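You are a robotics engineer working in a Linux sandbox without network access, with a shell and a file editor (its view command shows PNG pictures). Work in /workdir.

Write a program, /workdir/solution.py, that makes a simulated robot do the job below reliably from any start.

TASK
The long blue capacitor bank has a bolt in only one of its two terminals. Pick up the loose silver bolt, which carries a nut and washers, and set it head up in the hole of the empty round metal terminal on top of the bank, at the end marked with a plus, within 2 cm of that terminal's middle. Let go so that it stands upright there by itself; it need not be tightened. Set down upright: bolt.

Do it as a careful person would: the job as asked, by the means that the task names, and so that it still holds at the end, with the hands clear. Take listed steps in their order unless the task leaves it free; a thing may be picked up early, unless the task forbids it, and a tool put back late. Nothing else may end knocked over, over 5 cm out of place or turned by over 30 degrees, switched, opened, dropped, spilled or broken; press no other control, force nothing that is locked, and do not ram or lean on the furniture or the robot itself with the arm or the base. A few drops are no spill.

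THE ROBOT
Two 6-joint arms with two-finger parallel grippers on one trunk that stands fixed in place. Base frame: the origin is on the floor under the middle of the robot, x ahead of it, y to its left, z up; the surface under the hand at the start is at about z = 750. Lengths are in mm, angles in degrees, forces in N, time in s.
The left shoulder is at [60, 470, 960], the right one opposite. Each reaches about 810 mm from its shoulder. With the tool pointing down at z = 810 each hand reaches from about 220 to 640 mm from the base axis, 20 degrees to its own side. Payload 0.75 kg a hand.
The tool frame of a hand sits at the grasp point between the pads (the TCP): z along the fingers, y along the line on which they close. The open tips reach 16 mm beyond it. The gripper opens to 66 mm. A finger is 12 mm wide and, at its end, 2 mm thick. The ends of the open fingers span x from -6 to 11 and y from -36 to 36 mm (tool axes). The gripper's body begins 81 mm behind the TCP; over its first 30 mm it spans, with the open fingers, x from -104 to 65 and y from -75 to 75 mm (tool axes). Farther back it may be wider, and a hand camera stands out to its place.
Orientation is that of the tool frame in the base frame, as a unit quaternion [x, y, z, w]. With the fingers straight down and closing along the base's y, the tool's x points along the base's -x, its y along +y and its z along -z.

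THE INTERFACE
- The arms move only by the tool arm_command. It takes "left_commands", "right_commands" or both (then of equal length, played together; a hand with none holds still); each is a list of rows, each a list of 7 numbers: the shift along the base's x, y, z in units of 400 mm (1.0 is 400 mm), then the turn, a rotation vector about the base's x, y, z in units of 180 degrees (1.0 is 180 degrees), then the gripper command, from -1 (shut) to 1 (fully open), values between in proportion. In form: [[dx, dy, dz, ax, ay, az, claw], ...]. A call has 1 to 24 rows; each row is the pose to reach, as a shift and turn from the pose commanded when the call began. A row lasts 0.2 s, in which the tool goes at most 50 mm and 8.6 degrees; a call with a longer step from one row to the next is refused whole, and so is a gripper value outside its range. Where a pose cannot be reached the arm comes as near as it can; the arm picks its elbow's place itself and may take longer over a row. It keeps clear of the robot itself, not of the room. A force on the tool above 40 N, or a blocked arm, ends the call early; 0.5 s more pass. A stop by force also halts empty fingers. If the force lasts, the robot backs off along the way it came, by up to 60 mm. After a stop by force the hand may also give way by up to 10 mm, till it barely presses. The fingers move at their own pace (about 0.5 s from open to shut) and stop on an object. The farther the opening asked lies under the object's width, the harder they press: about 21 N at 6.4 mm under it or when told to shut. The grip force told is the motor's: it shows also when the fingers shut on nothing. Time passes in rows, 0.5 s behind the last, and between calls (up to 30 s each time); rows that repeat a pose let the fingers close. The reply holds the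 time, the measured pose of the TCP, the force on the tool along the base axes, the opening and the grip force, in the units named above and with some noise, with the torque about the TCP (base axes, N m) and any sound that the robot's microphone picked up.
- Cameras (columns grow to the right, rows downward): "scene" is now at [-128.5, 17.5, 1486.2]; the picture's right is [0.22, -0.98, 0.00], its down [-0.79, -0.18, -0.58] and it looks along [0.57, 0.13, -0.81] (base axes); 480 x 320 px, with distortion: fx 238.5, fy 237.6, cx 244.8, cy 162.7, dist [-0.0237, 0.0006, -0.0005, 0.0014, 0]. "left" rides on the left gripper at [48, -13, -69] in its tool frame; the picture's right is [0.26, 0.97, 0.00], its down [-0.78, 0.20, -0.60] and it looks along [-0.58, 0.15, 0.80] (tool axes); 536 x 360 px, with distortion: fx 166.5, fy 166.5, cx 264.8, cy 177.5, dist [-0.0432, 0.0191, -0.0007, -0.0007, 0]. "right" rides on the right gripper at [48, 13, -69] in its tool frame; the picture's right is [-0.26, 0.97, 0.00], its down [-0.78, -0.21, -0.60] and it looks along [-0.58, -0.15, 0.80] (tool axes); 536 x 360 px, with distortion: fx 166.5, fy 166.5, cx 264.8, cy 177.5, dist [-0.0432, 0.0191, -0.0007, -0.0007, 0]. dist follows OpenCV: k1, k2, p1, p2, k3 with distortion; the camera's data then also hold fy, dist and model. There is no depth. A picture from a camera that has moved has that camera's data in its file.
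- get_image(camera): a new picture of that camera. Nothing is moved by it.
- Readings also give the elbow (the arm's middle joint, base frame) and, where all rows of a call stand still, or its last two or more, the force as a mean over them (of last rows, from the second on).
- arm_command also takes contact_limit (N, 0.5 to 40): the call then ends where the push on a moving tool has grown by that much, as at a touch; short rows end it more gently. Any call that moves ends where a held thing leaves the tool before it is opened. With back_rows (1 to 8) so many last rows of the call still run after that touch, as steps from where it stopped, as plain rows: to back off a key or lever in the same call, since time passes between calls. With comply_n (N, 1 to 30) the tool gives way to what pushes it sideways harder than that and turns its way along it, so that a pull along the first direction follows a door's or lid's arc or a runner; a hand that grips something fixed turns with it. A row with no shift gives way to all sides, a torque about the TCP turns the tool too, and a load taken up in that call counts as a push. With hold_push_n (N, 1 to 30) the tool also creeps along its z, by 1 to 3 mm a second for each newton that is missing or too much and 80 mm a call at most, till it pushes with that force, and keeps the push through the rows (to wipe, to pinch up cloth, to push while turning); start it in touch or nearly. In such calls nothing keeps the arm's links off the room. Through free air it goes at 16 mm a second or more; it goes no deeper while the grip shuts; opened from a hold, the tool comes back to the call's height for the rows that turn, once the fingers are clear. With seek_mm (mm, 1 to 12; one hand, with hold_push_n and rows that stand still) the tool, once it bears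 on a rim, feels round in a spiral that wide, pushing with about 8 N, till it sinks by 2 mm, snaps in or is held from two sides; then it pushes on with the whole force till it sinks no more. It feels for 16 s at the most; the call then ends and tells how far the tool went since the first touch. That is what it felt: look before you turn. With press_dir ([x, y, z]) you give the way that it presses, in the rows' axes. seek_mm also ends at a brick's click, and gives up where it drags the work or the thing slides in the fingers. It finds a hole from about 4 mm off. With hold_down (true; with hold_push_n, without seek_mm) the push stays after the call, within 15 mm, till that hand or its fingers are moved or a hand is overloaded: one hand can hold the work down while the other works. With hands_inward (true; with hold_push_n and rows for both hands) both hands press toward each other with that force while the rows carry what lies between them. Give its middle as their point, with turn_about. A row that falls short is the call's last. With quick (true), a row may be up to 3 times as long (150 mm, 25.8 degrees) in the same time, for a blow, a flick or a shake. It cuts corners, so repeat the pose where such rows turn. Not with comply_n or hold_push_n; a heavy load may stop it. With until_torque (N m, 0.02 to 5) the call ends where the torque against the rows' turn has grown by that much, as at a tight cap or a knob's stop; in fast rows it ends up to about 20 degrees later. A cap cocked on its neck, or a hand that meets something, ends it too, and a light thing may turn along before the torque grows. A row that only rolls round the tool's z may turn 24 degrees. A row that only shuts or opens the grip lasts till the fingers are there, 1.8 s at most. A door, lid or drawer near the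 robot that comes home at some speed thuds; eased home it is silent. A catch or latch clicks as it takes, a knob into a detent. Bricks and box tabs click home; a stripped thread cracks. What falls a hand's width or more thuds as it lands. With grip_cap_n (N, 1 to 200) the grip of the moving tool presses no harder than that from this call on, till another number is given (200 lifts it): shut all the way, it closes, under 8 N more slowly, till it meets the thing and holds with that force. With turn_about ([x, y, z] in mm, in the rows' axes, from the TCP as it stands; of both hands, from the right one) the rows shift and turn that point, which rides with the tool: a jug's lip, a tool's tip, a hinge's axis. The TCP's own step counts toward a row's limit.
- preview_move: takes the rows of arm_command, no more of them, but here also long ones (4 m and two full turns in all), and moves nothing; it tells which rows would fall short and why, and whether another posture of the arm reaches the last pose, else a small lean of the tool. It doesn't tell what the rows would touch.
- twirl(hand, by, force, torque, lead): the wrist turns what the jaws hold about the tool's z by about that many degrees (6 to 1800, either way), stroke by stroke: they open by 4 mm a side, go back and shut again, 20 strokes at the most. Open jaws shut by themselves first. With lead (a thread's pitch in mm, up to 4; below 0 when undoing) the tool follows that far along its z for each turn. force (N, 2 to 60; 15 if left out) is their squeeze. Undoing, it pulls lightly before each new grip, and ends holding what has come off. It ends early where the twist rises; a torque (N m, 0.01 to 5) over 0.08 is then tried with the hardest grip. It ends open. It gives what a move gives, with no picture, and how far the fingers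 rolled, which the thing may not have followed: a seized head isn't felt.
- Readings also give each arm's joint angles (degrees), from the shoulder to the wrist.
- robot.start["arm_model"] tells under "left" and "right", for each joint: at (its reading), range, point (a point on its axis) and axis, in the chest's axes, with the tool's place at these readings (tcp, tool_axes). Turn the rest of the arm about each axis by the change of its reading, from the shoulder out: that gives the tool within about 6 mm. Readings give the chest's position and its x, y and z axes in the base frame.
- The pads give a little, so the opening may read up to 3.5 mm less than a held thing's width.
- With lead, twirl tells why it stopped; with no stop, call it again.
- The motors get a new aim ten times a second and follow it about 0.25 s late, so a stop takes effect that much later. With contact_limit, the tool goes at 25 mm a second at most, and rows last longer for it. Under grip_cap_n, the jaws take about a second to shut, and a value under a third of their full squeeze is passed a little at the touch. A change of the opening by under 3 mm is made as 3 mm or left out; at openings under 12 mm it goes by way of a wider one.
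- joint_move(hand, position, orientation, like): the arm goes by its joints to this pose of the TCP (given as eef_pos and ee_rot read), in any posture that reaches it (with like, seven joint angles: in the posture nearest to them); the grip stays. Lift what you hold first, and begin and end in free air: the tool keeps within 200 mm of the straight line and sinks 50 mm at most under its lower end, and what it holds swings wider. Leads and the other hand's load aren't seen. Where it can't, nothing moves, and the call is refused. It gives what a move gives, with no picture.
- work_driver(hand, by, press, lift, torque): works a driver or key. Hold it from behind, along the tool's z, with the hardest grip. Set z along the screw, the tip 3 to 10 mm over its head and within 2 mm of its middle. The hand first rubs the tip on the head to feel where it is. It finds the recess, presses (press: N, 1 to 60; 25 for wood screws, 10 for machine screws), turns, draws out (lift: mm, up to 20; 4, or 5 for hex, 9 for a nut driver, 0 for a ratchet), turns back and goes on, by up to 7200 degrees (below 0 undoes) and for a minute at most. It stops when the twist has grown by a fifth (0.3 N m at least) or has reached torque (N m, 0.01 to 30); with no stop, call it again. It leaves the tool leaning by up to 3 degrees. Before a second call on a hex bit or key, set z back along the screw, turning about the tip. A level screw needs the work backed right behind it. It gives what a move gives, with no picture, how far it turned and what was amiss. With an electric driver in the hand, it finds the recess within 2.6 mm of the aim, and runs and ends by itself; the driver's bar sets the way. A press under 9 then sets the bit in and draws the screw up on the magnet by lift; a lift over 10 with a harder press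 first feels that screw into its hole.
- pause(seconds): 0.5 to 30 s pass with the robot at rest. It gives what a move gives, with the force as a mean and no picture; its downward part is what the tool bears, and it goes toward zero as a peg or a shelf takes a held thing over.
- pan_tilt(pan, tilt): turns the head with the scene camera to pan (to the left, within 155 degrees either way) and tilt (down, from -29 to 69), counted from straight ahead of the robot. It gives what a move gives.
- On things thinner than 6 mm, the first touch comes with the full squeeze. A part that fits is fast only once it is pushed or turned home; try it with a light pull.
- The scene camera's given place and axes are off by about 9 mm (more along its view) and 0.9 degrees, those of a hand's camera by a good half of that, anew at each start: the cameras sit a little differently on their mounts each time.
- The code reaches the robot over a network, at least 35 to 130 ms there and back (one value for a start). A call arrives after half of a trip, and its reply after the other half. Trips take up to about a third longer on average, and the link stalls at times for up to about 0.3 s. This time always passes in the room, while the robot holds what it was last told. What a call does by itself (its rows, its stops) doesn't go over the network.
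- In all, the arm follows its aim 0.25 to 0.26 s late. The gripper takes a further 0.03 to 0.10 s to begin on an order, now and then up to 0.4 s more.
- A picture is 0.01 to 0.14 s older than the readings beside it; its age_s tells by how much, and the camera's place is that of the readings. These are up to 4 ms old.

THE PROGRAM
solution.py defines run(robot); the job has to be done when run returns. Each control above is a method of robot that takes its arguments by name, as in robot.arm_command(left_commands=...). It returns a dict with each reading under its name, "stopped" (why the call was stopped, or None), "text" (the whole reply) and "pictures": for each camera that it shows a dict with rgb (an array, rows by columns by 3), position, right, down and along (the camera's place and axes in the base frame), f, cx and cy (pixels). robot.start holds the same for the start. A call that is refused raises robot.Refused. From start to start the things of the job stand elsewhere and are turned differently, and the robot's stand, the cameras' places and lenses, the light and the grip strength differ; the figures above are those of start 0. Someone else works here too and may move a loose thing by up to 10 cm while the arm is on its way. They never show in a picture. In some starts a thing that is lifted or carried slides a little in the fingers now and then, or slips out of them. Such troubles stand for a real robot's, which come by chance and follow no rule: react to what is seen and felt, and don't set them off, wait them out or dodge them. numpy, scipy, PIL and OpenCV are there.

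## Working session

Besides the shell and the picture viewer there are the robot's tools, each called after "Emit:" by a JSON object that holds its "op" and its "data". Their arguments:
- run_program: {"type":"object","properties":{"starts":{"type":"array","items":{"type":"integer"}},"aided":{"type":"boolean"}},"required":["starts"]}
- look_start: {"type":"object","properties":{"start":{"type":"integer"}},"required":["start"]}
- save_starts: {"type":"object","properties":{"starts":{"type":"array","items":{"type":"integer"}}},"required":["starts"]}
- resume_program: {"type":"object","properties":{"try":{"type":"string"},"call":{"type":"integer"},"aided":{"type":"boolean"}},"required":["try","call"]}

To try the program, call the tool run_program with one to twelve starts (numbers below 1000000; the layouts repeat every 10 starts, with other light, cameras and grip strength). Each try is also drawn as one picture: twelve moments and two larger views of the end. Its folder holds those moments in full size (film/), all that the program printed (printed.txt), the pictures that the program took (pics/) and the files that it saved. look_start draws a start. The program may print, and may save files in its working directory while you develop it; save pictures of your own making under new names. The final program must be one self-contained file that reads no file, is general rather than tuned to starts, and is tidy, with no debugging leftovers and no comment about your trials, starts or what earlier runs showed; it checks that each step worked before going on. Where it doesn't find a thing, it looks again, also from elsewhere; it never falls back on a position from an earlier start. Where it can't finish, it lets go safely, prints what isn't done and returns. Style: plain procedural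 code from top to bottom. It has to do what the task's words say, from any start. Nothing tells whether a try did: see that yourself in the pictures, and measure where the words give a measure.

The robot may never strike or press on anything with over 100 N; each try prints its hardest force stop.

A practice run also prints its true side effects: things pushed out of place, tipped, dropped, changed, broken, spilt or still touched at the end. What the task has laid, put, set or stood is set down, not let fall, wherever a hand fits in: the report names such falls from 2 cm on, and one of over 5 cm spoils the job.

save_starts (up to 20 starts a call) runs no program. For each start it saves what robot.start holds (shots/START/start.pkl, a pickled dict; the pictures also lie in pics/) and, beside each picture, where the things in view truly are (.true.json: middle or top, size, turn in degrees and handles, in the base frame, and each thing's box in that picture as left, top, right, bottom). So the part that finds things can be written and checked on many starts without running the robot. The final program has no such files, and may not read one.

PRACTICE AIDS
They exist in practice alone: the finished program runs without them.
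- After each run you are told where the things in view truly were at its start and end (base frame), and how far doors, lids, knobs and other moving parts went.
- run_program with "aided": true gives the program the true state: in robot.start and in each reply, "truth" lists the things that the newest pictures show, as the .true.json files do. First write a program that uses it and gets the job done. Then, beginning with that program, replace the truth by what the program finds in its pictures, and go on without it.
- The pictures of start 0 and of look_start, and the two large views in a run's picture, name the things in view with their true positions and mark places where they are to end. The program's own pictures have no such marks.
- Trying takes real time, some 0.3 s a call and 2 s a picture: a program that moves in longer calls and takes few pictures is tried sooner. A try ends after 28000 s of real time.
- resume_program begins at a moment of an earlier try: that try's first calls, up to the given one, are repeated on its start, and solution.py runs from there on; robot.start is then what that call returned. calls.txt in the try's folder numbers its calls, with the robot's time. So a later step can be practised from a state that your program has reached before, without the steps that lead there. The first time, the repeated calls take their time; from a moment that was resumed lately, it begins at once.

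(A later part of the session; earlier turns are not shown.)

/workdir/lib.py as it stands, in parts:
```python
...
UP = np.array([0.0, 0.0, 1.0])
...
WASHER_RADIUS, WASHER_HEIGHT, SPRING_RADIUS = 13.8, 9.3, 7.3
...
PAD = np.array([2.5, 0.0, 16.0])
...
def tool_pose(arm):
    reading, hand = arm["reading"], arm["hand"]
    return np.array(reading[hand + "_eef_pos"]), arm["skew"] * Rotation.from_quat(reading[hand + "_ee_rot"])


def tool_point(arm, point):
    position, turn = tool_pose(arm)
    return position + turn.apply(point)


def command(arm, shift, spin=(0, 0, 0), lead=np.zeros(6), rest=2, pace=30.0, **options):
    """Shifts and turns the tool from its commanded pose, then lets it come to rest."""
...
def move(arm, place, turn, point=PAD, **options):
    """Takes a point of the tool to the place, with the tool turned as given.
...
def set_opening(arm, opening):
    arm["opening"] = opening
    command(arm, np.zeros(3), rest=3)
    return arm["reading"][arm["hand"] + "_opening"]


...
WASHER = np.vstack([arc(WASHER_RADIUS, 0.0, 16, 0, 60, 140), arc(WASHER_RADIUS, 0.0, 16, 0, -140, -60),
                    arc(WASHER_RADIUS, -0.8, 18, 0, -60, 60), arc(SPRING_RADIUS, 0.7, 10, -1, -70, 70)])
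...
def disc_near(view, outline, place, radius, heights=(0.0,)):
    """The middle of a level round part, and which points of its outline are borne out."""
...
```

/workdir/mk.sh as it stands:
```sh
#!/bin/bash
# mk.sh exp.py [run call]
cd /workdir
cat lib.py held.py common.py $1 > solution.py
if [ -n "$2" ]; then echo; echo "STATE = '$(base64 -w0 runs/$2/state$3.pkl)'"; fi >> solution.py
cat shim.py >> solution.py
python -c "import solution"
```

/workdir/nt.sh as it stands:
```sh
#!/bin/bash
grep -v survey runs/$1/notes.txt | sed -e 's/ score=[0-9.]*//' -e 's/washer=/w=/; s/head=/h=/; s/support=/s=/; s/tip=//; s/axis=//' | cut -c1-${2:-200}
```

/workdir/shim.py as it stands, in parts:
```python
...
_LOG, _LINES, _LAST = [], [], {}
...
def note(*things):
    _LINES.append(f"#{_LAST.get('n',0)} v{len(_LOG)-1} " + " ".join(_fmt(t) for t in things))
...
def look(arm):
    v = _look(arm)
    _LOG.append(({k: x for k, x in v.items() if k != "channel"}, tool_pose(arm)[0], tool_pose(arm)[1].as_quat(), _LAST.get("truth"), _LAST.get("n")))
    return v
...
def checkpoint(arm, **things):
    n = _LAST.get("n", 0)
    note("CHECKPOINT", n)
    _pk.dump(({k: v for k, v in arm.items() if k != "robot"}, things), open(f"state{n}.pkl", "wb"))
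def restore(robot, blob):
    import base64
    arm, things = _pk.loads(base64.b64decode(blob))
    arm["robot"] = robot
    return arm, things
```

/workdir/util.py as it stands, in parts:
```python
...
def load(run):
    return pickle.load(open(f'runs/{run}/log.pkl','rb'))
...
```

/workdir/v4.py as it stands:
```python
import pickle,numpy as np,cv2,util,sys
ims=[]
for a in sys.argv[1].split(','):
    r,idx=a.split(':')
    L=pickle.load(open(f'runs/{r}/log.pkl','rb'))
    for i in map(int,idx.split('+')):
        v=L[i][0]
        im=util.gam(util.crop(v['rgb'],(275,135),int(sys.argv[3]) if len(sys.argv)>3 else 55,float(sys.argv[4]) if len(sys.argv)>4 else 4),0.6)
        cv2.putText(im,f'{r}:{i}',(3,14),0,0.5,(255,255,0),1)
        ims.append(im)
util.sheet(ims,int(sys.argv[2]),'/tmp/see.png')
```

Emit:
{"op": "run_program", "data": {"starts": [11,14,15], "aided": true}}

```text
start 11: the program ran to its end; ended at 65 s after 50 calls; force stops 0; side effects: plus bolt tipped; plus bolt is still touched; picture: runs/029_start11/film.png
truly, at the start (base frame, mm): plus terminal bolt middle [302.0, -20.0, 776.0], turned -111.0 degrees; supercapacitor bank middle [385.0, 49.0, 821.0], turned -82.0 degrees; minus terminal bolt middle [409.0, -117.0, 919.0], turned -82.0 degrees; minus terminal nut middle [409.0, -117.0, 900.0], turned to 90.0 degrees (shut 0.0, open 12470.0); minus terminal washer middle [409.0, -117.0, 894.0], slid to -0.0 (shut 0.0, open 43.0); plus terminal nut middle [302.0, -20.0, 765.0], turned to 90.0 degrees (shut 0.0, open 7862.0); plus terminal washer middle [302.0, -20.0, 758.0], slid to -0.2 (shut 0.0, open 27.0); pliers handle middle [317.0, -197.0, 756.0], turned to 5.0 degrees (shut 0.0, open 34.0); pliers middle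 [338.0, -199.0, 756.0], turned 81.0 degrees; adapter minus wire middle [480.0, 66.0, 752.0]; black meter lead middle [516.0, 22.0, 762.0]; red meter lead middle [518.0, 43.0, 764.0]; adapter plus wire middle [464.0, 140.0, 754.0]; red banana plug middle [554.0, -49.0, 783.0], turned -97.0 degrees; black banana plug middle [551.0, -68.0, 783.0], turned -97.0 degrees; hand fan middle [296.0, 428.0, 831.0], turned 51.0 degrees
truly, at the end (base frame, mm): plus terminal bolt middle [377.0, 198.0, 910.0], turned -119.0 degrees; supercapacitor bank middle [385.0, 49.0, 821.0], turned -82.0 degrees; plus terminal washer middle [390.0, 193.0, 900.0], slid to 0.0 (shut 0.0, open 27.0); adapter plus wire middle [402.0, 322.0, 759.0]; red tape marker middle [405.0, 368.0, 776.0], turned -91.0 degrees; red clip lead middle [501.0, 140.0, 758.0]; tied hank of adapter cord middle [514.0, 175.0, 758.0], turned -90.0 degrees; adapter cord middle [538.0, 238.0, 771.0]; adapter plus wire middle [419.0, 392.0, 779.0]; hand fan middle [296.0, 428.0, 831.0], turned 51.0 degrees; fan button middle [310.0, 416.0, 792.0], slid to -0.0 (shut 0.0, open 2.0); power strip middle [477.0, 374.0, 766.0], turned -115.0 degrees; red probe lead middle [571.0, 157.0, 755.0]; red meter lead middle [518.0, 43.0, 764.0]; fan stand middle [297.0, 427.0, 763.0], turned 51.0 degrees; black meter lead middle [516.0, 22.0, 762.0]
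truly, parts that move: minus terminal nut turns from 0 (shut) to 12470 (open) degrees: 90 at the start, 90 to 90 on the way, 90 at the end; minus terminal washer slides from 0 (shut) to 43 (open) mm: -0 at the start, -0 to -0 on the way, -0 at the end; plus terminal nut turns from 0 (shut) to 7862 (open) degrees: 90 at the start, 90 to 90 on the way, 90 at the end; plus terminal washer slides from 0 (shut) to 27 (open) mm: -0.2 at the start, -0.2 to 0 on the way, 0 at the end; pliers handle turns from 0 (shut) to 34 (open) degrees: 5 at the start, 5 to 5 on the way, 5 at the end; black alligator clip lever turns from 0 (shut) to 38 (open) degrees: -0 at the start, -0 to -0 on the way, -0 at the end; fan button slides from 0 (shut) to 2 (open) mm: -0 at the start, -0 to -0 on the way, -0 at the end; plus spring washer slides from 0 (shut) to 28 (open) mm: 0.3 at the start, 0.3 to 0.3 on the way, 0.3 at the end

start 14: the program ran to its end; ended at 58 s after 46 calls; force stops 0; side effects: plus bolt is still touched; picture: runs/029_start14/film.png
truly, at the start (base frame, mm): plus terminal bolt middle [237.0, -12.0, 776.0], turned -113.0 degrees; supercapacitor bank middle [335.0, 49.0, 821.0], turned -82.0 degrees; minus terminal bolt middle [359.0, -117.0, 919.0], turned -82.0 degrees; minus terminal nut middle [359.0, -117.0, 900.0], turned to 90.0 degrees (shut 0.0, open 12470.0); minus terminal washer middle [359.0, -117.0, 894.0], slid to -0.0 (shut 0.0, open 43.0); plus terminal nut middle [237.0, -12.0, 765.0], turned to 90.0 degrees (shut 0.0, open 7862.0); plus terminal washer middle [237.0, -12.0, 758.0], slid to -0.2 (shut 0.0, open 27.0); pliers handle middle [267.0, -197.0, 756.0], turned to 5.0 degrees (shut 0.0, open 34.0); pliers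 middle [288.0, -199.0, 756.0], turned 81.0 degrees; black banana plug middle [501.0, -68.0, 783.0], turned -97.0 degrees; red banana plug middle [504.0, -49.0, 783.0], turned -97.0 degrees; black meter lead middle [466.0, 22.0, 762.0]; adapter minus wire middle [430.0, 66.0, 752.0]; red meter lead middle [468.0, 43.0, 764.0]; fan rotor middle [246.0, 428.0, 858.0], turned to -0.0 degrees (shut 0.0, open 360.0); adapter plus wire middle [414.0, 140.0, 754.0]
truly, at the end (base frame, mm): plus terminal bolt middle [312.0, 206.0, 919.0], turned -122.0 degrees; supercapacitor bank middle [334.0, 49.0, 821.0], turned -82.0 degrees; plus terminal nut middle [312.0, 206.0, 908.0], turned to 90.0 degrees (shut 0.0, open 7862.0); plus spring washer middle [312.0, 206.0, 904.0], slid to 0.3 (shut 0.0, open 28.0); plus terminal washer middle [312.0, 206.0, 901.0], slid to -0.2 (shut 0.0, open 27.0); adapter plus wire middle [352.0, 322.0, 759.0]; adapter plus wire middle [414.0, 140.0, 754.0]; red tape marker middle [355.0, 369.0, 776.0], turned -91.0 degrees; red clip lead middle [451.0, 140.0, 758.0]; tied hank of adapter cord middle [464.0, 175.0, 758.0], turned -90.0 degrees; adapter plus wire middle [369.0, 392.0, 779.0]; hand fan middle [246.0, 428.0, 831.0], turned 51.0 degrees; adapter minus wire middle [430.0, 66.0, 752.0]; fan button middle [260.0, 417.0, 792.0], slid to -0.0 (shut 0.0, open 2.0); power strip middle [427.0, 374.0, 766.0], turned -115.0 degrees; red-flagged bare wire end middle [391.0, 422.0, 779.0], turned -90.0 degrees
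truly, parts that move: minus terminal nut turns from 0 (shut) to 12470 (open) degrees: 90 at the start, 90 to 90 on the way, 90 at the end; minus terminal washer slides from 0 (shut) to 43 (open) mm: -0 at the start, -0 to -0 on the way, -0 at the end; plus terminal nut turns from 0 (shut) to 7862 (open) degrees: 90 at the start, 90 to 90 on the way, 90 at the end; plus terminal washer slides from 0 (shut) to 27 (open) mm: -0.2 at the start, -0.2 to -0.2 on the way, -0.2 at the end; pliers handle turns from 0 (shut) to 34 (open) degrees: 5 at the start, 5 to 5 on the way, 5 at the end; fan rotor turns from 0 (shut) to 360 (open) degrees: -0 at the start, -0 to -0 on the way, -0 at the end; black alligator clip lever turns from 0 (shut) to 38 (open) degrees: -0 at the start, -0 to -0 on the way, -0 at the end; red alligator clip lever turns from 0 (shut) to 38 (open) degrees: -0 at the start, -0 to -0 on the way, -0 at the end

start 15: the program ran to its end; ended at 69 s after 49 calls; force stops 0; side effects: plus bolt is still touched; plus nut is still touched; picture: runs/029_start15/film.png
truly, at the start (base frame, mm): plus terminal bolt middle [340.0, -26.0, 776.0], turned 77.0 degrees; supercapacitor bank middle [435.0, 49.0, 821.0], turned -82.0 degrees; minus terminal bolt middle [459.0, -117.0, 919.0], turned -82.0 degrees; minus terminal nut middle [459.0, -117.0, 900.0], turned to 90.0 degrees (shut 0.0, open 12470.0); minus terminal washer middle [459.0, -117.0, 894.0], slid to -0.0 (shut 0.0, open 43.0); plus terminal nut middle [340.0, -26.0, 765.0], turned to 90.0 degrees (shut 0.0, open 7862.0); plus terminal washer middle [340.0, -26.0, 758.0], slid to -0.2 (shut 0.0, open 27.0); pliers handle middle [367.0, -197.0, 756.0], turned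 to 5.0 degrees (shut 0.0, open 34.0); pliers middle [388.0, -199.0, 756.0], turned 81.0 degrees; fan rotor middle [346.0, 428.0, 858.0], turned to -0.0 degrees (shut 0.0, open 360.0); hand fan middle [346.0, 428.0, 831.0], turned 51.0 degrees; black alligator clip lever middle [452.0, -260.0, 756.0], turned to -0.0 degrees (shut 0.0, open 38.0); black alligator clip middle [459.0, -257.0, 756.0], turned 138.0 degrees; adapter minus wire middle [530.0, 66.0, 752.0]; adapter plus wire middle [452.0, 322.0, 759.0]; red meter lead middle [568.0, 43.0, 764.0]
truly, at the end (base frame, mm): plus terminal bolt middle [420.0, 204.0, 915.0], turned 72.0 degrees; supercapacitor bank middle [435.0, 49.0, 821.0], turned -82.0 degrees; plus terminal nut middle [424.0, 203.0, 905.0], turned to 90.0 degrees (shut 0.0, open 7862.0); plus spring washer middle [426.0, 203.0, 900.0], slid to 0.3 (shut 0.0, open 28.0); plus terminal washer middle [426.0, 203.0, 899.0], slid to 0.0 (shut 0.0, open 27.0); adapter plus wire middle [514.0, 140.0, 754.0]; adapter plus wire middle [452.0, 322.0, 759.0]; red clip lead middle [551.0, 140.0, 758.0]; red tape marker middle [455.0, 369.0, 776.0], turned -91.0 degrees; tied hank of adapter cord middle [564.0, 175.0, 758.0], turned -90.0 degrees; adapter cord middle [588.0, 238.0, 771.0]; adapter plus wire middle [469.0, 392.0, 779.0]; adapter minus wire middle [530.0, 66.0, 752.0]; hand fan middle [346.0, 428.0, 831.0], turned 51.0 degrees; fan button middle [360.0, 417.0, 792.0], slid to -0.0 (shut 0.0, open 2.0); power strip middle [527.0, 374.0, 766.0], turned -115.0 degrees
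truly, parts that move: minus terminal nut turns from 0 (shut) to 12470 (open) degrees: 90 at the start, 90 to 90 on the way, 90 at the end; minus terminal washer slides from 0 (shut) to 43 (open) mm: -0 at the start, -0 to -0 on the way, -0 at the end; plus terminal nut turns from 0 (shut) to 7862 (open) degrees: 90 at the start, 90 to 90 on the way, 90 at the end; plus terminal washer slides from 0 (shut) to 27 (open) mm: -0.2 at the start, -0.2 to 0 on the way, 0 at the end; pliers handle turns from 0 (shut) to 34 (open) degrees: 5 at the start, 5 to 5 on the way, 5 at the end; fan rotor turns from 0 (shut) to 360 (open) degrees: -0 at the start, -0 to -0 on the way, -0 at the end; black alligator clip lever turns from 0 (shut) to 38 (open) degrees: -0 at the start, -0 to -0 on the way, -0 at the end; minus spring washer slides from 0 (shut) to 44 (open) mm: 0.3 at the start, 0.3 to 0.3 on the way, 0.3 at the end
```

```bash
cd /workdir && for r in $(ls runs | tail -3); do echo == $r; ./nt.sh $r 150 | sed -n '/landed/,$p' | sed -e 's/^#[0-9]* v[-0-9]* *//; s/ -0.200\]//' | grep -v -e '^terminal' ; done
```

```text
== 029_start11
landed [-1.1 1.5 -2.1]
GAUGE 14.0 3.9 {flange=[-0.961 -1.4 0.708] [-0.257 0.011 -0.966]}
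truth [[302.0 -20.0 776.0] 1 [750.0 802.0]] [[0.000 0.020 1.0]
held [-0.919 -0.000 1.5] [10.6 -1.8 45.5] up [-0.009 0.028] 0.683 0.000 res 0.210 open 14.0
truth [[300.0 -17.0 806.0] 1 [780.0 832.0]] [[0.000 0.010 1.0]
held [-0.961 0.000 1.4] [10.3 -1.5 45.6] up [-0.006 0.010] 0.733 0.000 res 0.210 open 14.0
truth [[307.0 -30.0 1029.0] 5 [1002.0 1055.0]] [[-0.030 0.080 1.0]
held [-1.1 0.001 1.4] [10.0 -1.5 45.6] up [-0.035 0.075] 0.867 0.000 res 0.562 open 14.0
truth [[358.0 206.0 991.0] 2 [965.0 1017.0]] [[0.030 -0.020 1.0]
held [-1.1 0.000 1.4] [10.2 -1.2 45.6] up [0.023 -0.018] 0.833 0.000 res 0.109 open 14.0
triangulate [364.2 207.3 889.1] [0.245 -1.3 -3.3] 0.000
at [-5.8 2.2 74.2]
truth [[363.0 238.0 953.0] 1 [927.0 979.0]] [[0.010 -0.010 1.0]
held [-1.1 0.000 1.4] [10.2 -1.4 45.5] up [0.005 0.000] 0.700 0.000 res 0.310 open 14.0
triangulate [364.2 207.1 890.4] [0.267 -1.5 -3.4] 0.278
at [-0.331 33.3 34.9]
truth [[362.0 174.0 952.0] 0 [926.0 978.0]] [[0.010 0.000 1.0]
held [-1.2 0.000 1.4] [9.9 -1.4 45.6] up [-0.005 0.005] 0.867 0.000 res 0.388 open 14.0
triangulate [363.6 208.8 892.4] [0.984 -1.5 -2.9] 0.710
at [0.047 -31.5 32.3]
truth [[365.0 203.0 986.0] 1 [960.0 1011.0]] [[0.010 0.000 1.0]
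held [-2.0 0.124 1.1] [10.5 -1.4 44.9] up [0.030 -0.002] 0.917 0.625 res 0.530 open 14.0
triangulate [363.8 208.7 891.8] [1.1 -1.5 -2.8] 0.596
at [1.5 -2.3 66.5]
truth [[362.0 206.0 964.0] 1 [938.0 990.0]] [[-0.010 0.000 1.0]
held [-2.0 0.000 1.4] [10.5 -1.3 45.2] up [0.006 -0.008] 0.917 0.000 res 0.231 open 14.0
triangulate [363.6 208.9 891.8] [1.1 -1.4 -2.8] 0.596
at [-0.494 0.169 44.8]
truth [[361.0 205.0 948.0] 2 [922.0 974.0]] [[-0.020 0.020 1.0]
held [-2.1 0.000 1.4] [10.6 -1.5 45.1] up [-0.000 0.014] 0.750 0.000 res 0.457 open 14.0
triangulate [363.8 209.6 891.6] [1.5 -1.5 -2.7] 0.823
at [-1.1 -1.6 28.5]
CHECKPOINT 42
at [0.506 0.929 3.8]
at [0.406 1.1 3.4]
at [0.509 1.0 2.9]
at [0.110 1.0 2.6]
at [-0.482 0.507 1.5]
truth [[361.0 207.0 921.0] 2 [895.0 947.0]] [[-0.020 0.020 1.0]
held [-2.3 0.001 1.3] [10.4 -1.4 45.1] up [0.002 0.005] 0.883 0.000 res 0.845 open 14.0
CHECKPOINT 48
STOPPED stopped in row 4 (left hand): it sank and bears again, or is held from two sides; the commanded pose is now the measured one
TEXT the left tool went since the first touch: [0.2, -1.4, -6.3]
TEXT stopped in row 4 (left hand): it sank and bears again, or is held from two sides; the commanded pose is now the measured one
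seek [1.1 -2.7 -18.7] [1.1 -1.1 2.4] 12.4
truth [[377.0 198.0 910.0] 55 [886.0 933.0]] [[-0.760 0.290 0.580] 0.000]
held [-2.2 0.002 -3.7] [5.4 3.5 41.1] up [-0.119 -0.105] 0.750 0.000 res 5.4 open 12.4
at [4.7 2.1 -13.3]
== 029_start14
landed [-0.428 -0.497 -0.195]
GAUGE 13.3 4.4 {flange=[0.118 -0.559 0.663] [-0.261 0.002 -0.965]}
truth [[237.0 -11.0 776.0] 1 [750.0 802.0]] [[0.000 0.020 1.0]
held [0.173 -0.000 -0.941] [12.8 -0.713 42.9] up [0.015 0.016] 0.667 0.000 res 0.232 open 13.3
truth [[237.0 -11.0 808.0] 1 [782.0 834.0]] [[0.010 0.010 1.0]
held [0.142 0.000 -0.988] [13.3 -1.3 42.6] up [0.031 0.019] 0.833 0.000 res 0.121 open 13.3
truth [[242.0 -22.0 1008.0] 2 [982.0 1034.0]] [[0.000 0.040 1.0]
held [0.004 0.000 -1.0] [12.7 -1.0 42.7] up [0.016 0.038] 0.833 0.000 res 0.653 open 13.3
truth [[304.0 206.0 1005.0] 2 [979.0 1031.0]] [[-0.020 0.020 1.0]
held [0.057 -0.000 -0.943] [12.8 -0.687 42.8] up [0.017 0.007] 0.700 0.542 res 0.220 open 13.3
triangulate [319.0 211.1 891.0] [-1.8 1.3 -1.2] 0.000
at [-8.6 -1.0 87.9]
truth [[311.0 240.0 953.0] 2 [926.0 979.0]] [[-0.030 0.020 1.0]
held [-0.091 0.001 -1.1] [13.0 -1.4 42.6] up [0.010 0.016] 0.617 0.000 res 0.687 open 13.3
triangulate [318.9 209.0 891.1] [-2.6 1.4 -1.3] 0.289
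at [-1.5 33.8 35.5]
truth [[311.0 176.0 950.0] 2 [923.0 976.0]] [[-0.030 -0.020 1.0]
held [-0.223 0.000 -1.0] [12.6 -0.954 42.7] up [-0.003 -0.014] 0.833 0.000 res 0.611 open 13.3
triangulate [319.7 209.3 892.1] [-2.6 0.894 -0.462] 0.335
at [-1.2 -29.9 32.2]
truth [[316.0 203.0 985.0] 2 [958.0 1011.0]] [[-0.030 0.000 1.0]
held [-0.195 -0.000 -0.956] [12.8 -0.672 42.7] up [-0.005 -0.004] 0.833 0.542 res 0.112 open 13.3
triangulate [319.9 209.2 891.8] [-2.6 0.878 -0.419] 0.291
at [2.8 -2.6 67.2]
truth [[312.0 207.0 965.0] 2 [939.0 991.0]] [[-0.030 0.010 1.0]
held [-0.154 -0.000 -0.949] [12.9 -0.748 42.7] up [0.004 0.007] 0.933 0.417 res 0.168 open 13.3
triangulate [320.2 209.2 891.9] [-2.6 0.756 -0.441] 0.683
at [-1.1 1.2 46.7]
truth [[313.0 206.0 942.0] 2 [916.0 968.0]] [[-0.030 0.000 1.0]
held [-0.127 -0.000 -0.957] [12.8 -0.832 42.8] up [-0.003 0.003] 0.850 0.000 res 0.107 open 13.3
triangulate [319.6 209.2 891.8] [-2.6 1.1 -0.431] 0.510
at [0.293 0.243 24.7]
CHECKPOINT 42
at [-0.415 0.245 4.5]
truth [[312.0 206.0 922.0] 2 [896.0 948.0]] [[-0.030 0.000 1.0]
held [-0.289 0.000 -1.1] [12.8 -0.710 42.6] up [0.005 -0.006] 0.800 0.000 res 0.788 open 13.3
CHECKPOINT 44
STOPPED stopped in row 4 (left hand): it sank and bears again, or is held from two sides; the commanded pose is now the measured one
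TEXT the left tool went since the first touch: [0.1, 0.1, -3.7]
TEXT stopped in row 4 (left hand): it sank and bears again, or is held from two sides; the commanded pose is now the measured one
seek [0.369 0.515 -2.3] [-0.100 -0.500 2.6] 11.8
truth [[312.0 206.0 919.0] 0 [893.0 945.0]] [[0.000 0.000 1.0]
held [-0.460 0.000 -3.9] [12.4 -0.806 39.8] up [-0.010 -0.005] 0.833 0.000 res 0.833 open 11.8
at [-0.090 0.353 0.466]
== 029_start15
landed [0.882 -0.366 -0.491]
GAUGE 14.0 4.9 {flange=[0.612 -0.206 2.3] [-0.261 0.001 -0.965]}
truth [[340.0 -26.0 776.0] 0 [750.0 802.0]] [[0.000 0.000 1.0]
held [0.547 -0.000 1.4] [13.0 0.261 45.3] up [0.014 -0.004] 0.750 0.000 res 0.303 open 14.0
truth [[339.0 -24.0 805.0] 2 [778.0 831.0]] [[0.020 -0.020 1.0]
held [0.536 -0.000 1.4] [12.7 0.073 45.4] up [0.020 -0.022] 0.883 0.000 res 0.051 open 14.0
truth [[344.0 -30.0 1001.0] 3 [975.0 1027.0]] [[-0.020 0.040 1.0]
held [0.148 -0.064 1.4] [12.3 0.225 45.3] up [-0.008 0.040] 0.933 0.792 res 0.458 open 14.0
truth [[410.0 205.0 992.0] 2 [966.0 1019.0]] [[0.020 -0.030 1.0]
held [0.122 -0.000 1.4] [12.2 0.444 45.4] up [0.020 -0.014] 0.917 0.583 res 0.123 open 14.0
triangulate [414.7 206.9 889.2] [0.520 -2.4 -2.2] 0.000
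at [-3.9 1.6 75.0]
truth [[413.0 238.0 954.0] 1 [928.0 980.0]] [[0.000 -0.010 1.0]
held [0.067 -0.000 1.4] [12.3 0.280 45.3] up [0.007 0.003] 0.717 0.000 res 0.263 open 14.0
triangulate [415.1 208.7 889.5] [1.3 -2.6 -2.4] 0.269
at [-1.1 32.8 36.1]
truth [[412.0 173.0 952.0] 0 [926.0 978.0]] [[0.000 0.000 1.0]
held [-0.013 -0.000 1.4] [12.2 0.327 45.3] up [0.000 -0.004] 0.867 0.000 res 0.393 open 14.0
triangulate [413.0 211.1 891.8] [2.5 -2.0 -2.4] 0.686
at [0.448 -33.0 32.1]
truth [[413.0 206.0 985.0] 2 [959.0 1011.0]] [[-0.010 0.020 1.0]
held [-0.458 -0.032 1.5] [12.4 0.113 45.2] up [0.015 0.009] 0.750 0.750 res 0.489 open 14.0
triangulate [413.1 210.8 891.2] [2.4 -1.9 -2.4] 0.660
at [0.561 -1.8 65.6]
truth [[412.0 205.0 968.0] 2 [942.0 994.0]] [[-0.040 0.020 1.0]
held [-0.570 -0.000 1.4] [12.5 0.069 45.1] up [-0.004 0.007] 0.967 0.542 res 0.537 open 14.0
triangulate [413.1 211.0 891.1] [2.5 -1.9 -2.4] 0.655
at [0.434 -2.1 49.1]
truth [[411.0 208.0 944.0] 2 [918.0 970.0]] [[-0.030 0.010 1.0]
held [-0.619 -0.000 1.4] [12.4 0.230 45.1] up [0.002 -0.010] 0.900 0.000 res 0.214 open 14.0
triangulate [413.3 211.2 890.9] [2.6 -1.9 -2.4] 0.707
at [-1.0 1.6 25.3]
CHECKPOINT 42
at [0.947 0.754 4.1]
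at [0.847 0.954 3.8]
at [0.349 0.928 3.2]
at [-0.141 0.622 2.0]
truth [[419.0 206.0 922.0] 23 [894.0 950.0]] [[-0.380 0.070 0.920]
held [-0.588 0.001 1.3] [-2.8 -1.8 46.8] up [-0.330 0.035] 0.567 0.000 res 2.1 open 14.0
CHECKPOINT 47
STOPPED stopped in row 4 (left hand): it sank and bears again, or is held from two sides; the commanded pose is now the measured one
TEXT the left tool went since the first touch: [3.2, -1.4, -11.3]
TEXT stopped in row 4 (left hand): it sank and bears again, or is held from two sides; the commanded pose is now the measured one
seek [20.9 -4.2 -13.3] [-1.4 0.200 0.100] 10.5
truth [[420.0 204.0 915.0] 20 [887.0 943.0]] [[-0.350 0.040 0.940] 0.000]
held [-0.413 0.003 -3.7] [10.8 5.1 40.2] up [-0.059 -0.104] 0.450 0.000 res 3.1 open 10.5
at [6.0 2.6 -11.2]
```

```bash
cd /workdir; ls runs/029_start14 runs/029_start14/film start0/pics; python v4.py 029_start14:17+18+19,029_start15:17+18+19 3 50 4.2; python - <<'E'
import json,glob
for f in glob.glob('/workdir/shots/0/pics/*.true.json'):
    t=json.load(open(f))
    print(f, type(t), list(t.keys()) if isinstance(t,dict) else len(t))
    L=t if isinstance(t,list) else sum([v for v in t.values() if isinstance(v,list)],[])
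    ks=set()
    for e in L:
        if isinstance(e,dict): ks|=set(e)
    print(ks)
E
```

```text
runs/029_start14:
calls.txt
film
film.png
log.pkl
notes.txt
pics
printed.txt
solution.py
state42.pkl
state44.pkl

runs/029_start14/film:
00_0s.png
01_8s.png
02_15s.png
03_15s.png
04_20s.png
05_25s.png
06_32s.png
07_40s.png
08_45s.png
09_45s.png
10_58s.png
11_58s.png

start0/pics:
000_left.json
000_left.png
000_right.json
000_right.png
000_scene.json
000_scene.png
/workdir/shots/0/pics/000_scene.true.json <class 'dict'> ['time_s', 'things']
{'centre', 'foot_top_z', 'handles', 'tilt', 'shut_open', 'box', 'now', 'size', 'yaw', 'axis', 'name', 'pivot', 'moves'}
/workdir/shots/0/pics/000_right.true.json <class 'dict'> ['time_s', 'things']
{'centre', 'foot_top_z', 'handles', 'tilt', 'shut_open', 'box', 'now', 'size', 'yaw', 'axis', 'name', 'pivot', 'moves'}
/workdir/shots/0/pics/000_left.true.json <class 'dict'> ['time_s', 'things']
{'centre', 'foot_top_z', 'handles', 'tilt', 'shut_open', 'box', 'now', 'size', 'yaw', 'axis', 'name', 'pivot', 'moves'}
```

View /tmp/see.png

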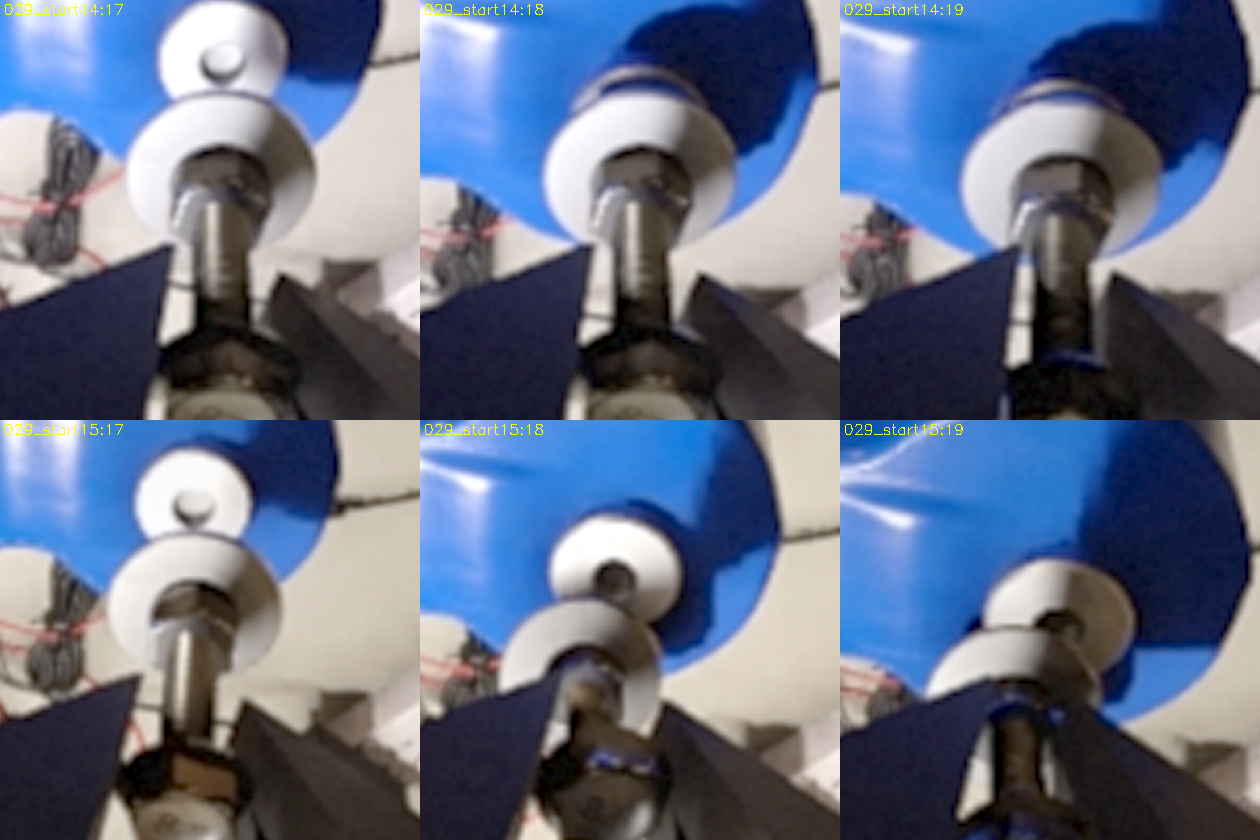

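View /workdir/runs/029_start14/film.png

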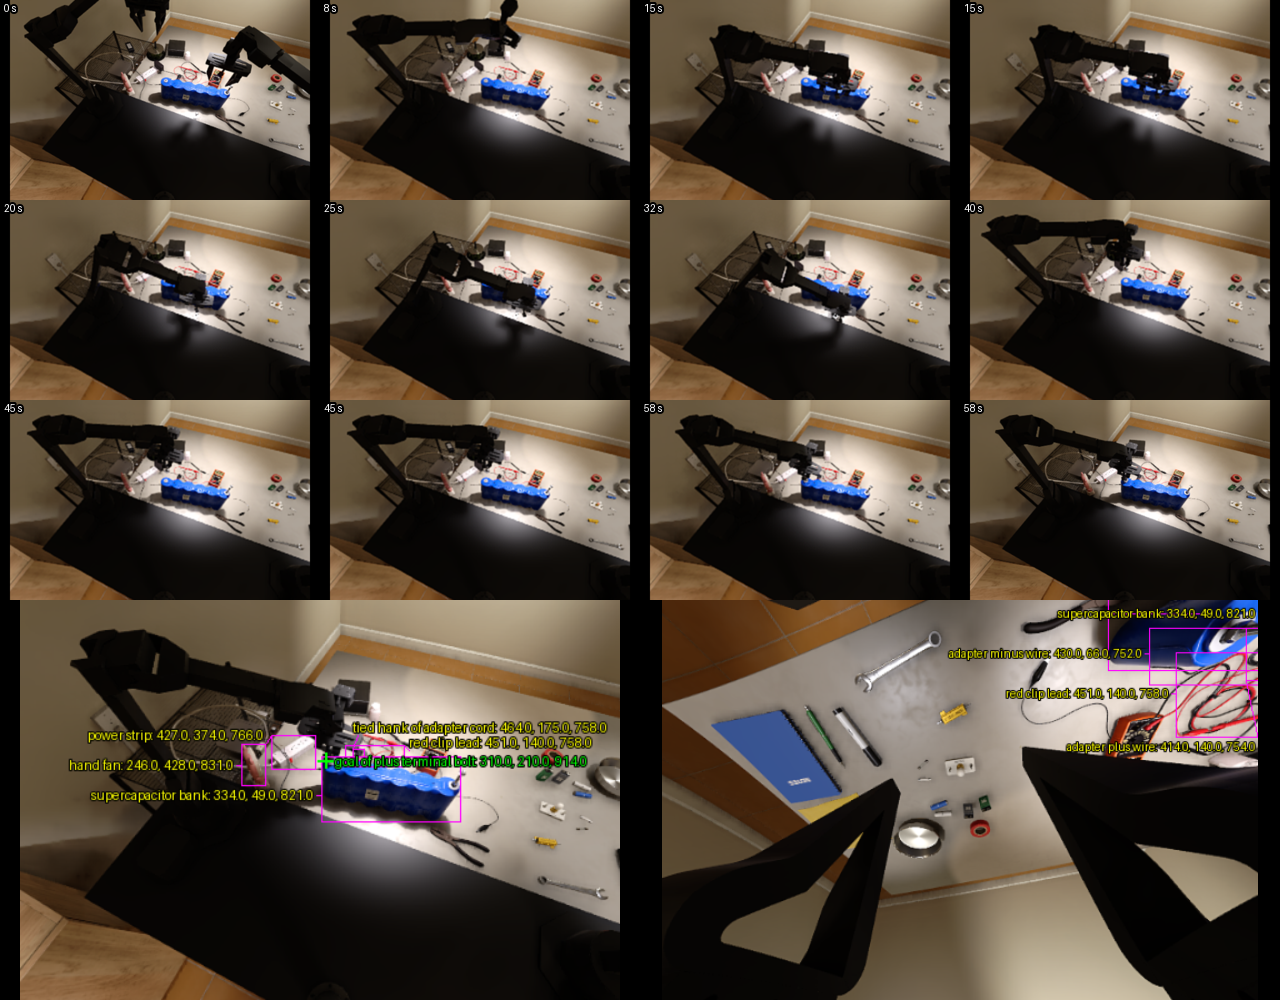

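```bash
cd /workdir && cat > exp11.py <<'E'


def run(robot):
    arm, things = restore(robot, STATE)
    arm["reading"] = robot.start
    grip, goal = things["grip"], things["goal"]
    turn = tool_pose(arm)[1]
    foot = np.r_[tool_point(arm, grip["foot"])[:2], goal[2]]
    set_opening(arm, 36.0)
    w, b = disc_near(look(arm), WASHER, foot + WASHER_HEIGHT * UP, 6)
    note("washer", w - WASHER_HEIGHT * UP - goal, b.mean())
    arm["ways"] = np.array([0, 1., 0, 0, 0, 0])
    for _ in range(3):
        move(arm, foot + 14.5 * UP, turn)
        rel = tool_point(arm, PAD) - foot
        note("at", rel)
        if rel[2] < 16: break
    look(arm)
    arm["opening"] = 0.0
    command(arm, np.zeros(3), rest=7, grip_cap_n=4.0)
    note("GAUGE", arm["reading"]["left_opening"], arm["reading"]["left_gripper_force"], tool_point(arm, PAD) - foot)
    look(arm)
    command(arm, np.zeros(3), rest=3, grip_cap_n=200.0)
    note("GAUGE", arm["reading"]["left_opening"], arm["reading"]["left_gripper_force"], tool_point(arm, PAD) - foot)
    look(arm)
    checkpoint(arm, foot=foot, goal=goal)
    for k in range(2):
        command(arm, np.zeros(3), rest=3, hold_push_n=4.0, seek_mm=3.0, press_dir=[0, 0, -1])
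        note("seek", tool_point(arm, PAD) - foot, arm["reading"]["left_force"], arm["reading"]["left_opening"], arm["reading"]["clock"])
        look(arm)
        if _LAST["truth"]["plus terminal bolt"]["centre"][2] < 917: break
E
./mk.sh exp11.py 029_start14 44
```

```text
(no output)
```

Emit:
{"op": "resume_program", "data": {"try": "029_start14", "call": 45, "aided": true}}

```text
start 14: the program ran to its end; ended at 102 s after 13 calls; force stops 0; side effects: plus bolt is still touched; plus washer is still touched; plus spring is still touched; plus nut is still touched; picture: runs/030_start14/film.png
truly, at the start (base frame, mm): plus terminal bolt middle [237.0, -12.0, 776.0], turned -113.0 degrees; supercapacitor bank middle [335.0, 49.0, 821.0], turned -82.0 degrees; minus terminal bolt middle [359.0, -117.0, 919.0], turned -82.0 degrees; minus terminal nut middle [359.0, -117.0, 900.0], turned to 90.0 degrees (shut 0.0, open 12470.0); minus terminal washer middle [359.0, -117.0, 894.0], slid to -0.0 (shut 0.0, open 43.0); plus terminal nut middle [237.0, -12.0, 765.0], turned to 90.0 degrees (shut 0.0, open 7862.0); plus terminal washer middle [237.0, -12.0, 758.0], slid to -0.2 (shut 0.0, open 27.0); pliers handle middle [267.0, -197.0, 756.0], turned to 5.0 degrees (shut 0.0, open 34.0); pliers middle [288.0, -199.0, 756.0], turned 81.0 degrees; black banana plug middle [501.0, -68.0, 783.0], turned -97.0 degrees; red banana plug middle [504.0, -49.0, 783.0], turned -97.0 degrees; black meter lead middle [466.0, 22.0, 762.0]; adapter minus wire middle [430.0, 66.0, 752.0]; red meter lead middle [468.0, 43.0, 764.0]; fan rotor middle [246.0, 428.0, 858.0], turned to -0.0 degrees (shut 0.0, open 360.0); adapter plus wire middle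 [414.0, 140.0, 754.0]
truly, at the end (base frame, mm): plus terminal bolt middle [312.0, 207.0, 919.0], turned -129.0 degrees; supercapacitor bank middle [335.0, 50.0, 822.0], turned -82.0 degrees; plus terminal nut middle [312.0, 207.0, 908.0], turned to 96.4 degrees (shut 0.0, open 7862.0); plus spring washer middle [312.0, 207.0, 903.0], slid to 0.3 (shut 0.0, open 28.0); plus terminal washer middle [312.0, 207.0, 901.0], slid to -0.2 (shut 0.0, open 27.0); adapter plus wire middle [352.0, 322.0, 759.0]; adapter plus wire middle [414.0, 140.0, 754.0]; red tape marker middle [355.0, 369.0, 776.0], turned -91.0 degrees; red clip lead middle [451.0, 140.0, 758.0]; tied hank of adapter cord middle [464.0, 175.0, 758.0], turned -90.0 degrees; adapter plus wire middle [369.0, 392.0, 779.0]; hand fan middle [246.0, 428.0, 831.0], turned 51.0 degrees; adapter minus wire middle [430.0, 66.0, 752.0]; fan button middle [260.0, 417.0, 792.0], slid to -0.0 (shut 0.0, open 2.0); power strip middle [427.0, 374.0, 766.0], turned -115.0 degrees; red-flagged bare wire end middle [391.0, 422.0, 779.0], turned -90.0 degrees
truly, parts that move: minus terminal nut turns from 0 (shut) to 12470 (open) degrees: 90 at the start, 90 to 90 on the way, 90 at the end; minus terminal washer slides from 0 (shut) to 43 (open) mm: -0 at the start, -0 to -0 on the way, -0 at the end; plus terminal nut turns from 0 (shut) to 7862 (open) degrees: 90 at the start, 90 to 96.4 on the way, 96.4 at the end; plus terminal washer slides from 0 (shut) to 27 (open) mm: -0.2 at the start, -0.2 to -0.2 on the way, -0.2 at the end; pliers handle turns from 0 (shut) to 34 (open) degrees: 5 at the start, 5 to 5 on the way, 5 at the end; fan rotor turns from 0 (shut) to 360 (open) degrees: -0 at the start, -0 to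 -0 on the way, -0 at the end; black alligator clip lever turns from 0 (shut) to 38 (open) degrees: -0 at the start, -0 to -0 on the way, -0 at the end; red alligator clip lever turns from 0 (shut) to 38 (open) degrees: -0 at the start, -0 to -0 on the way, -0 at the end
```

```bash
cd /workdir && for r in $(ls runs | tail -1); do echo == $r; ./nt.sh $r 170; python v4.py $r:0+1+2+3+4 5 60 3; done
```

```text
== 030_start14
#2 v-1    truth [[312.0 206.0 919.0] 0 [893.0 944.0]] [[0.000 0.000 1.0] -0.200]
#2 v0 washer [-2.1 -0.205 2.4] 0.733
#3 v0 at [1.1 -1.2 20.0]
#4 v0 at [-0.421 -0.017 13.2]
#5 v0    truth [[312.0 206.0 919.0] 0 [893.0 944.0]] [[0.000 0.000 1.0] -0.200]
#6 v1 GAUGE 13.3 4.6 [-2.1 -0.585 12.9]
#7 v1    truth [[312.0 206.0 919.0] 0 [893.0 944.0]] [[0.000 0.000 1.0] -0.200]
#8 v2 GAUGE 12.6 29.3 [-2.0 -0.485 12.9]
#9 v2    truth [[312.0 206.0 919.0] 0 [893.0 944.0]] [[0.000 0.000 1.0] -0.200]
#9 v3 CHECKPOINT 9
#10 v3 TEXT the left tool went since the first touch: [0.1, 0.6, 0.0]
#10 v3 seek [-1.7 -0.085 12.9] [7.6 -13.8 8.5] 12.6 85.2
#11 v3    truth [[312.0 207.0 919.0] 0 [893.0 944.0]] [[0.000 0.000 1.0] -0.200]
#12 v4 TEXT the left tool went since the first touch: [0.3, 0.8, 0.0]
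#12 v4 seek [-1.6 0.485 12.9] [-12.6 7.8 9.8] 12.6 102.1
#13 v4    truth [[312.0 207.0 919.0] 0 [893.0 944.0]] [[0.000 0.000 1.0] -0.200]
```

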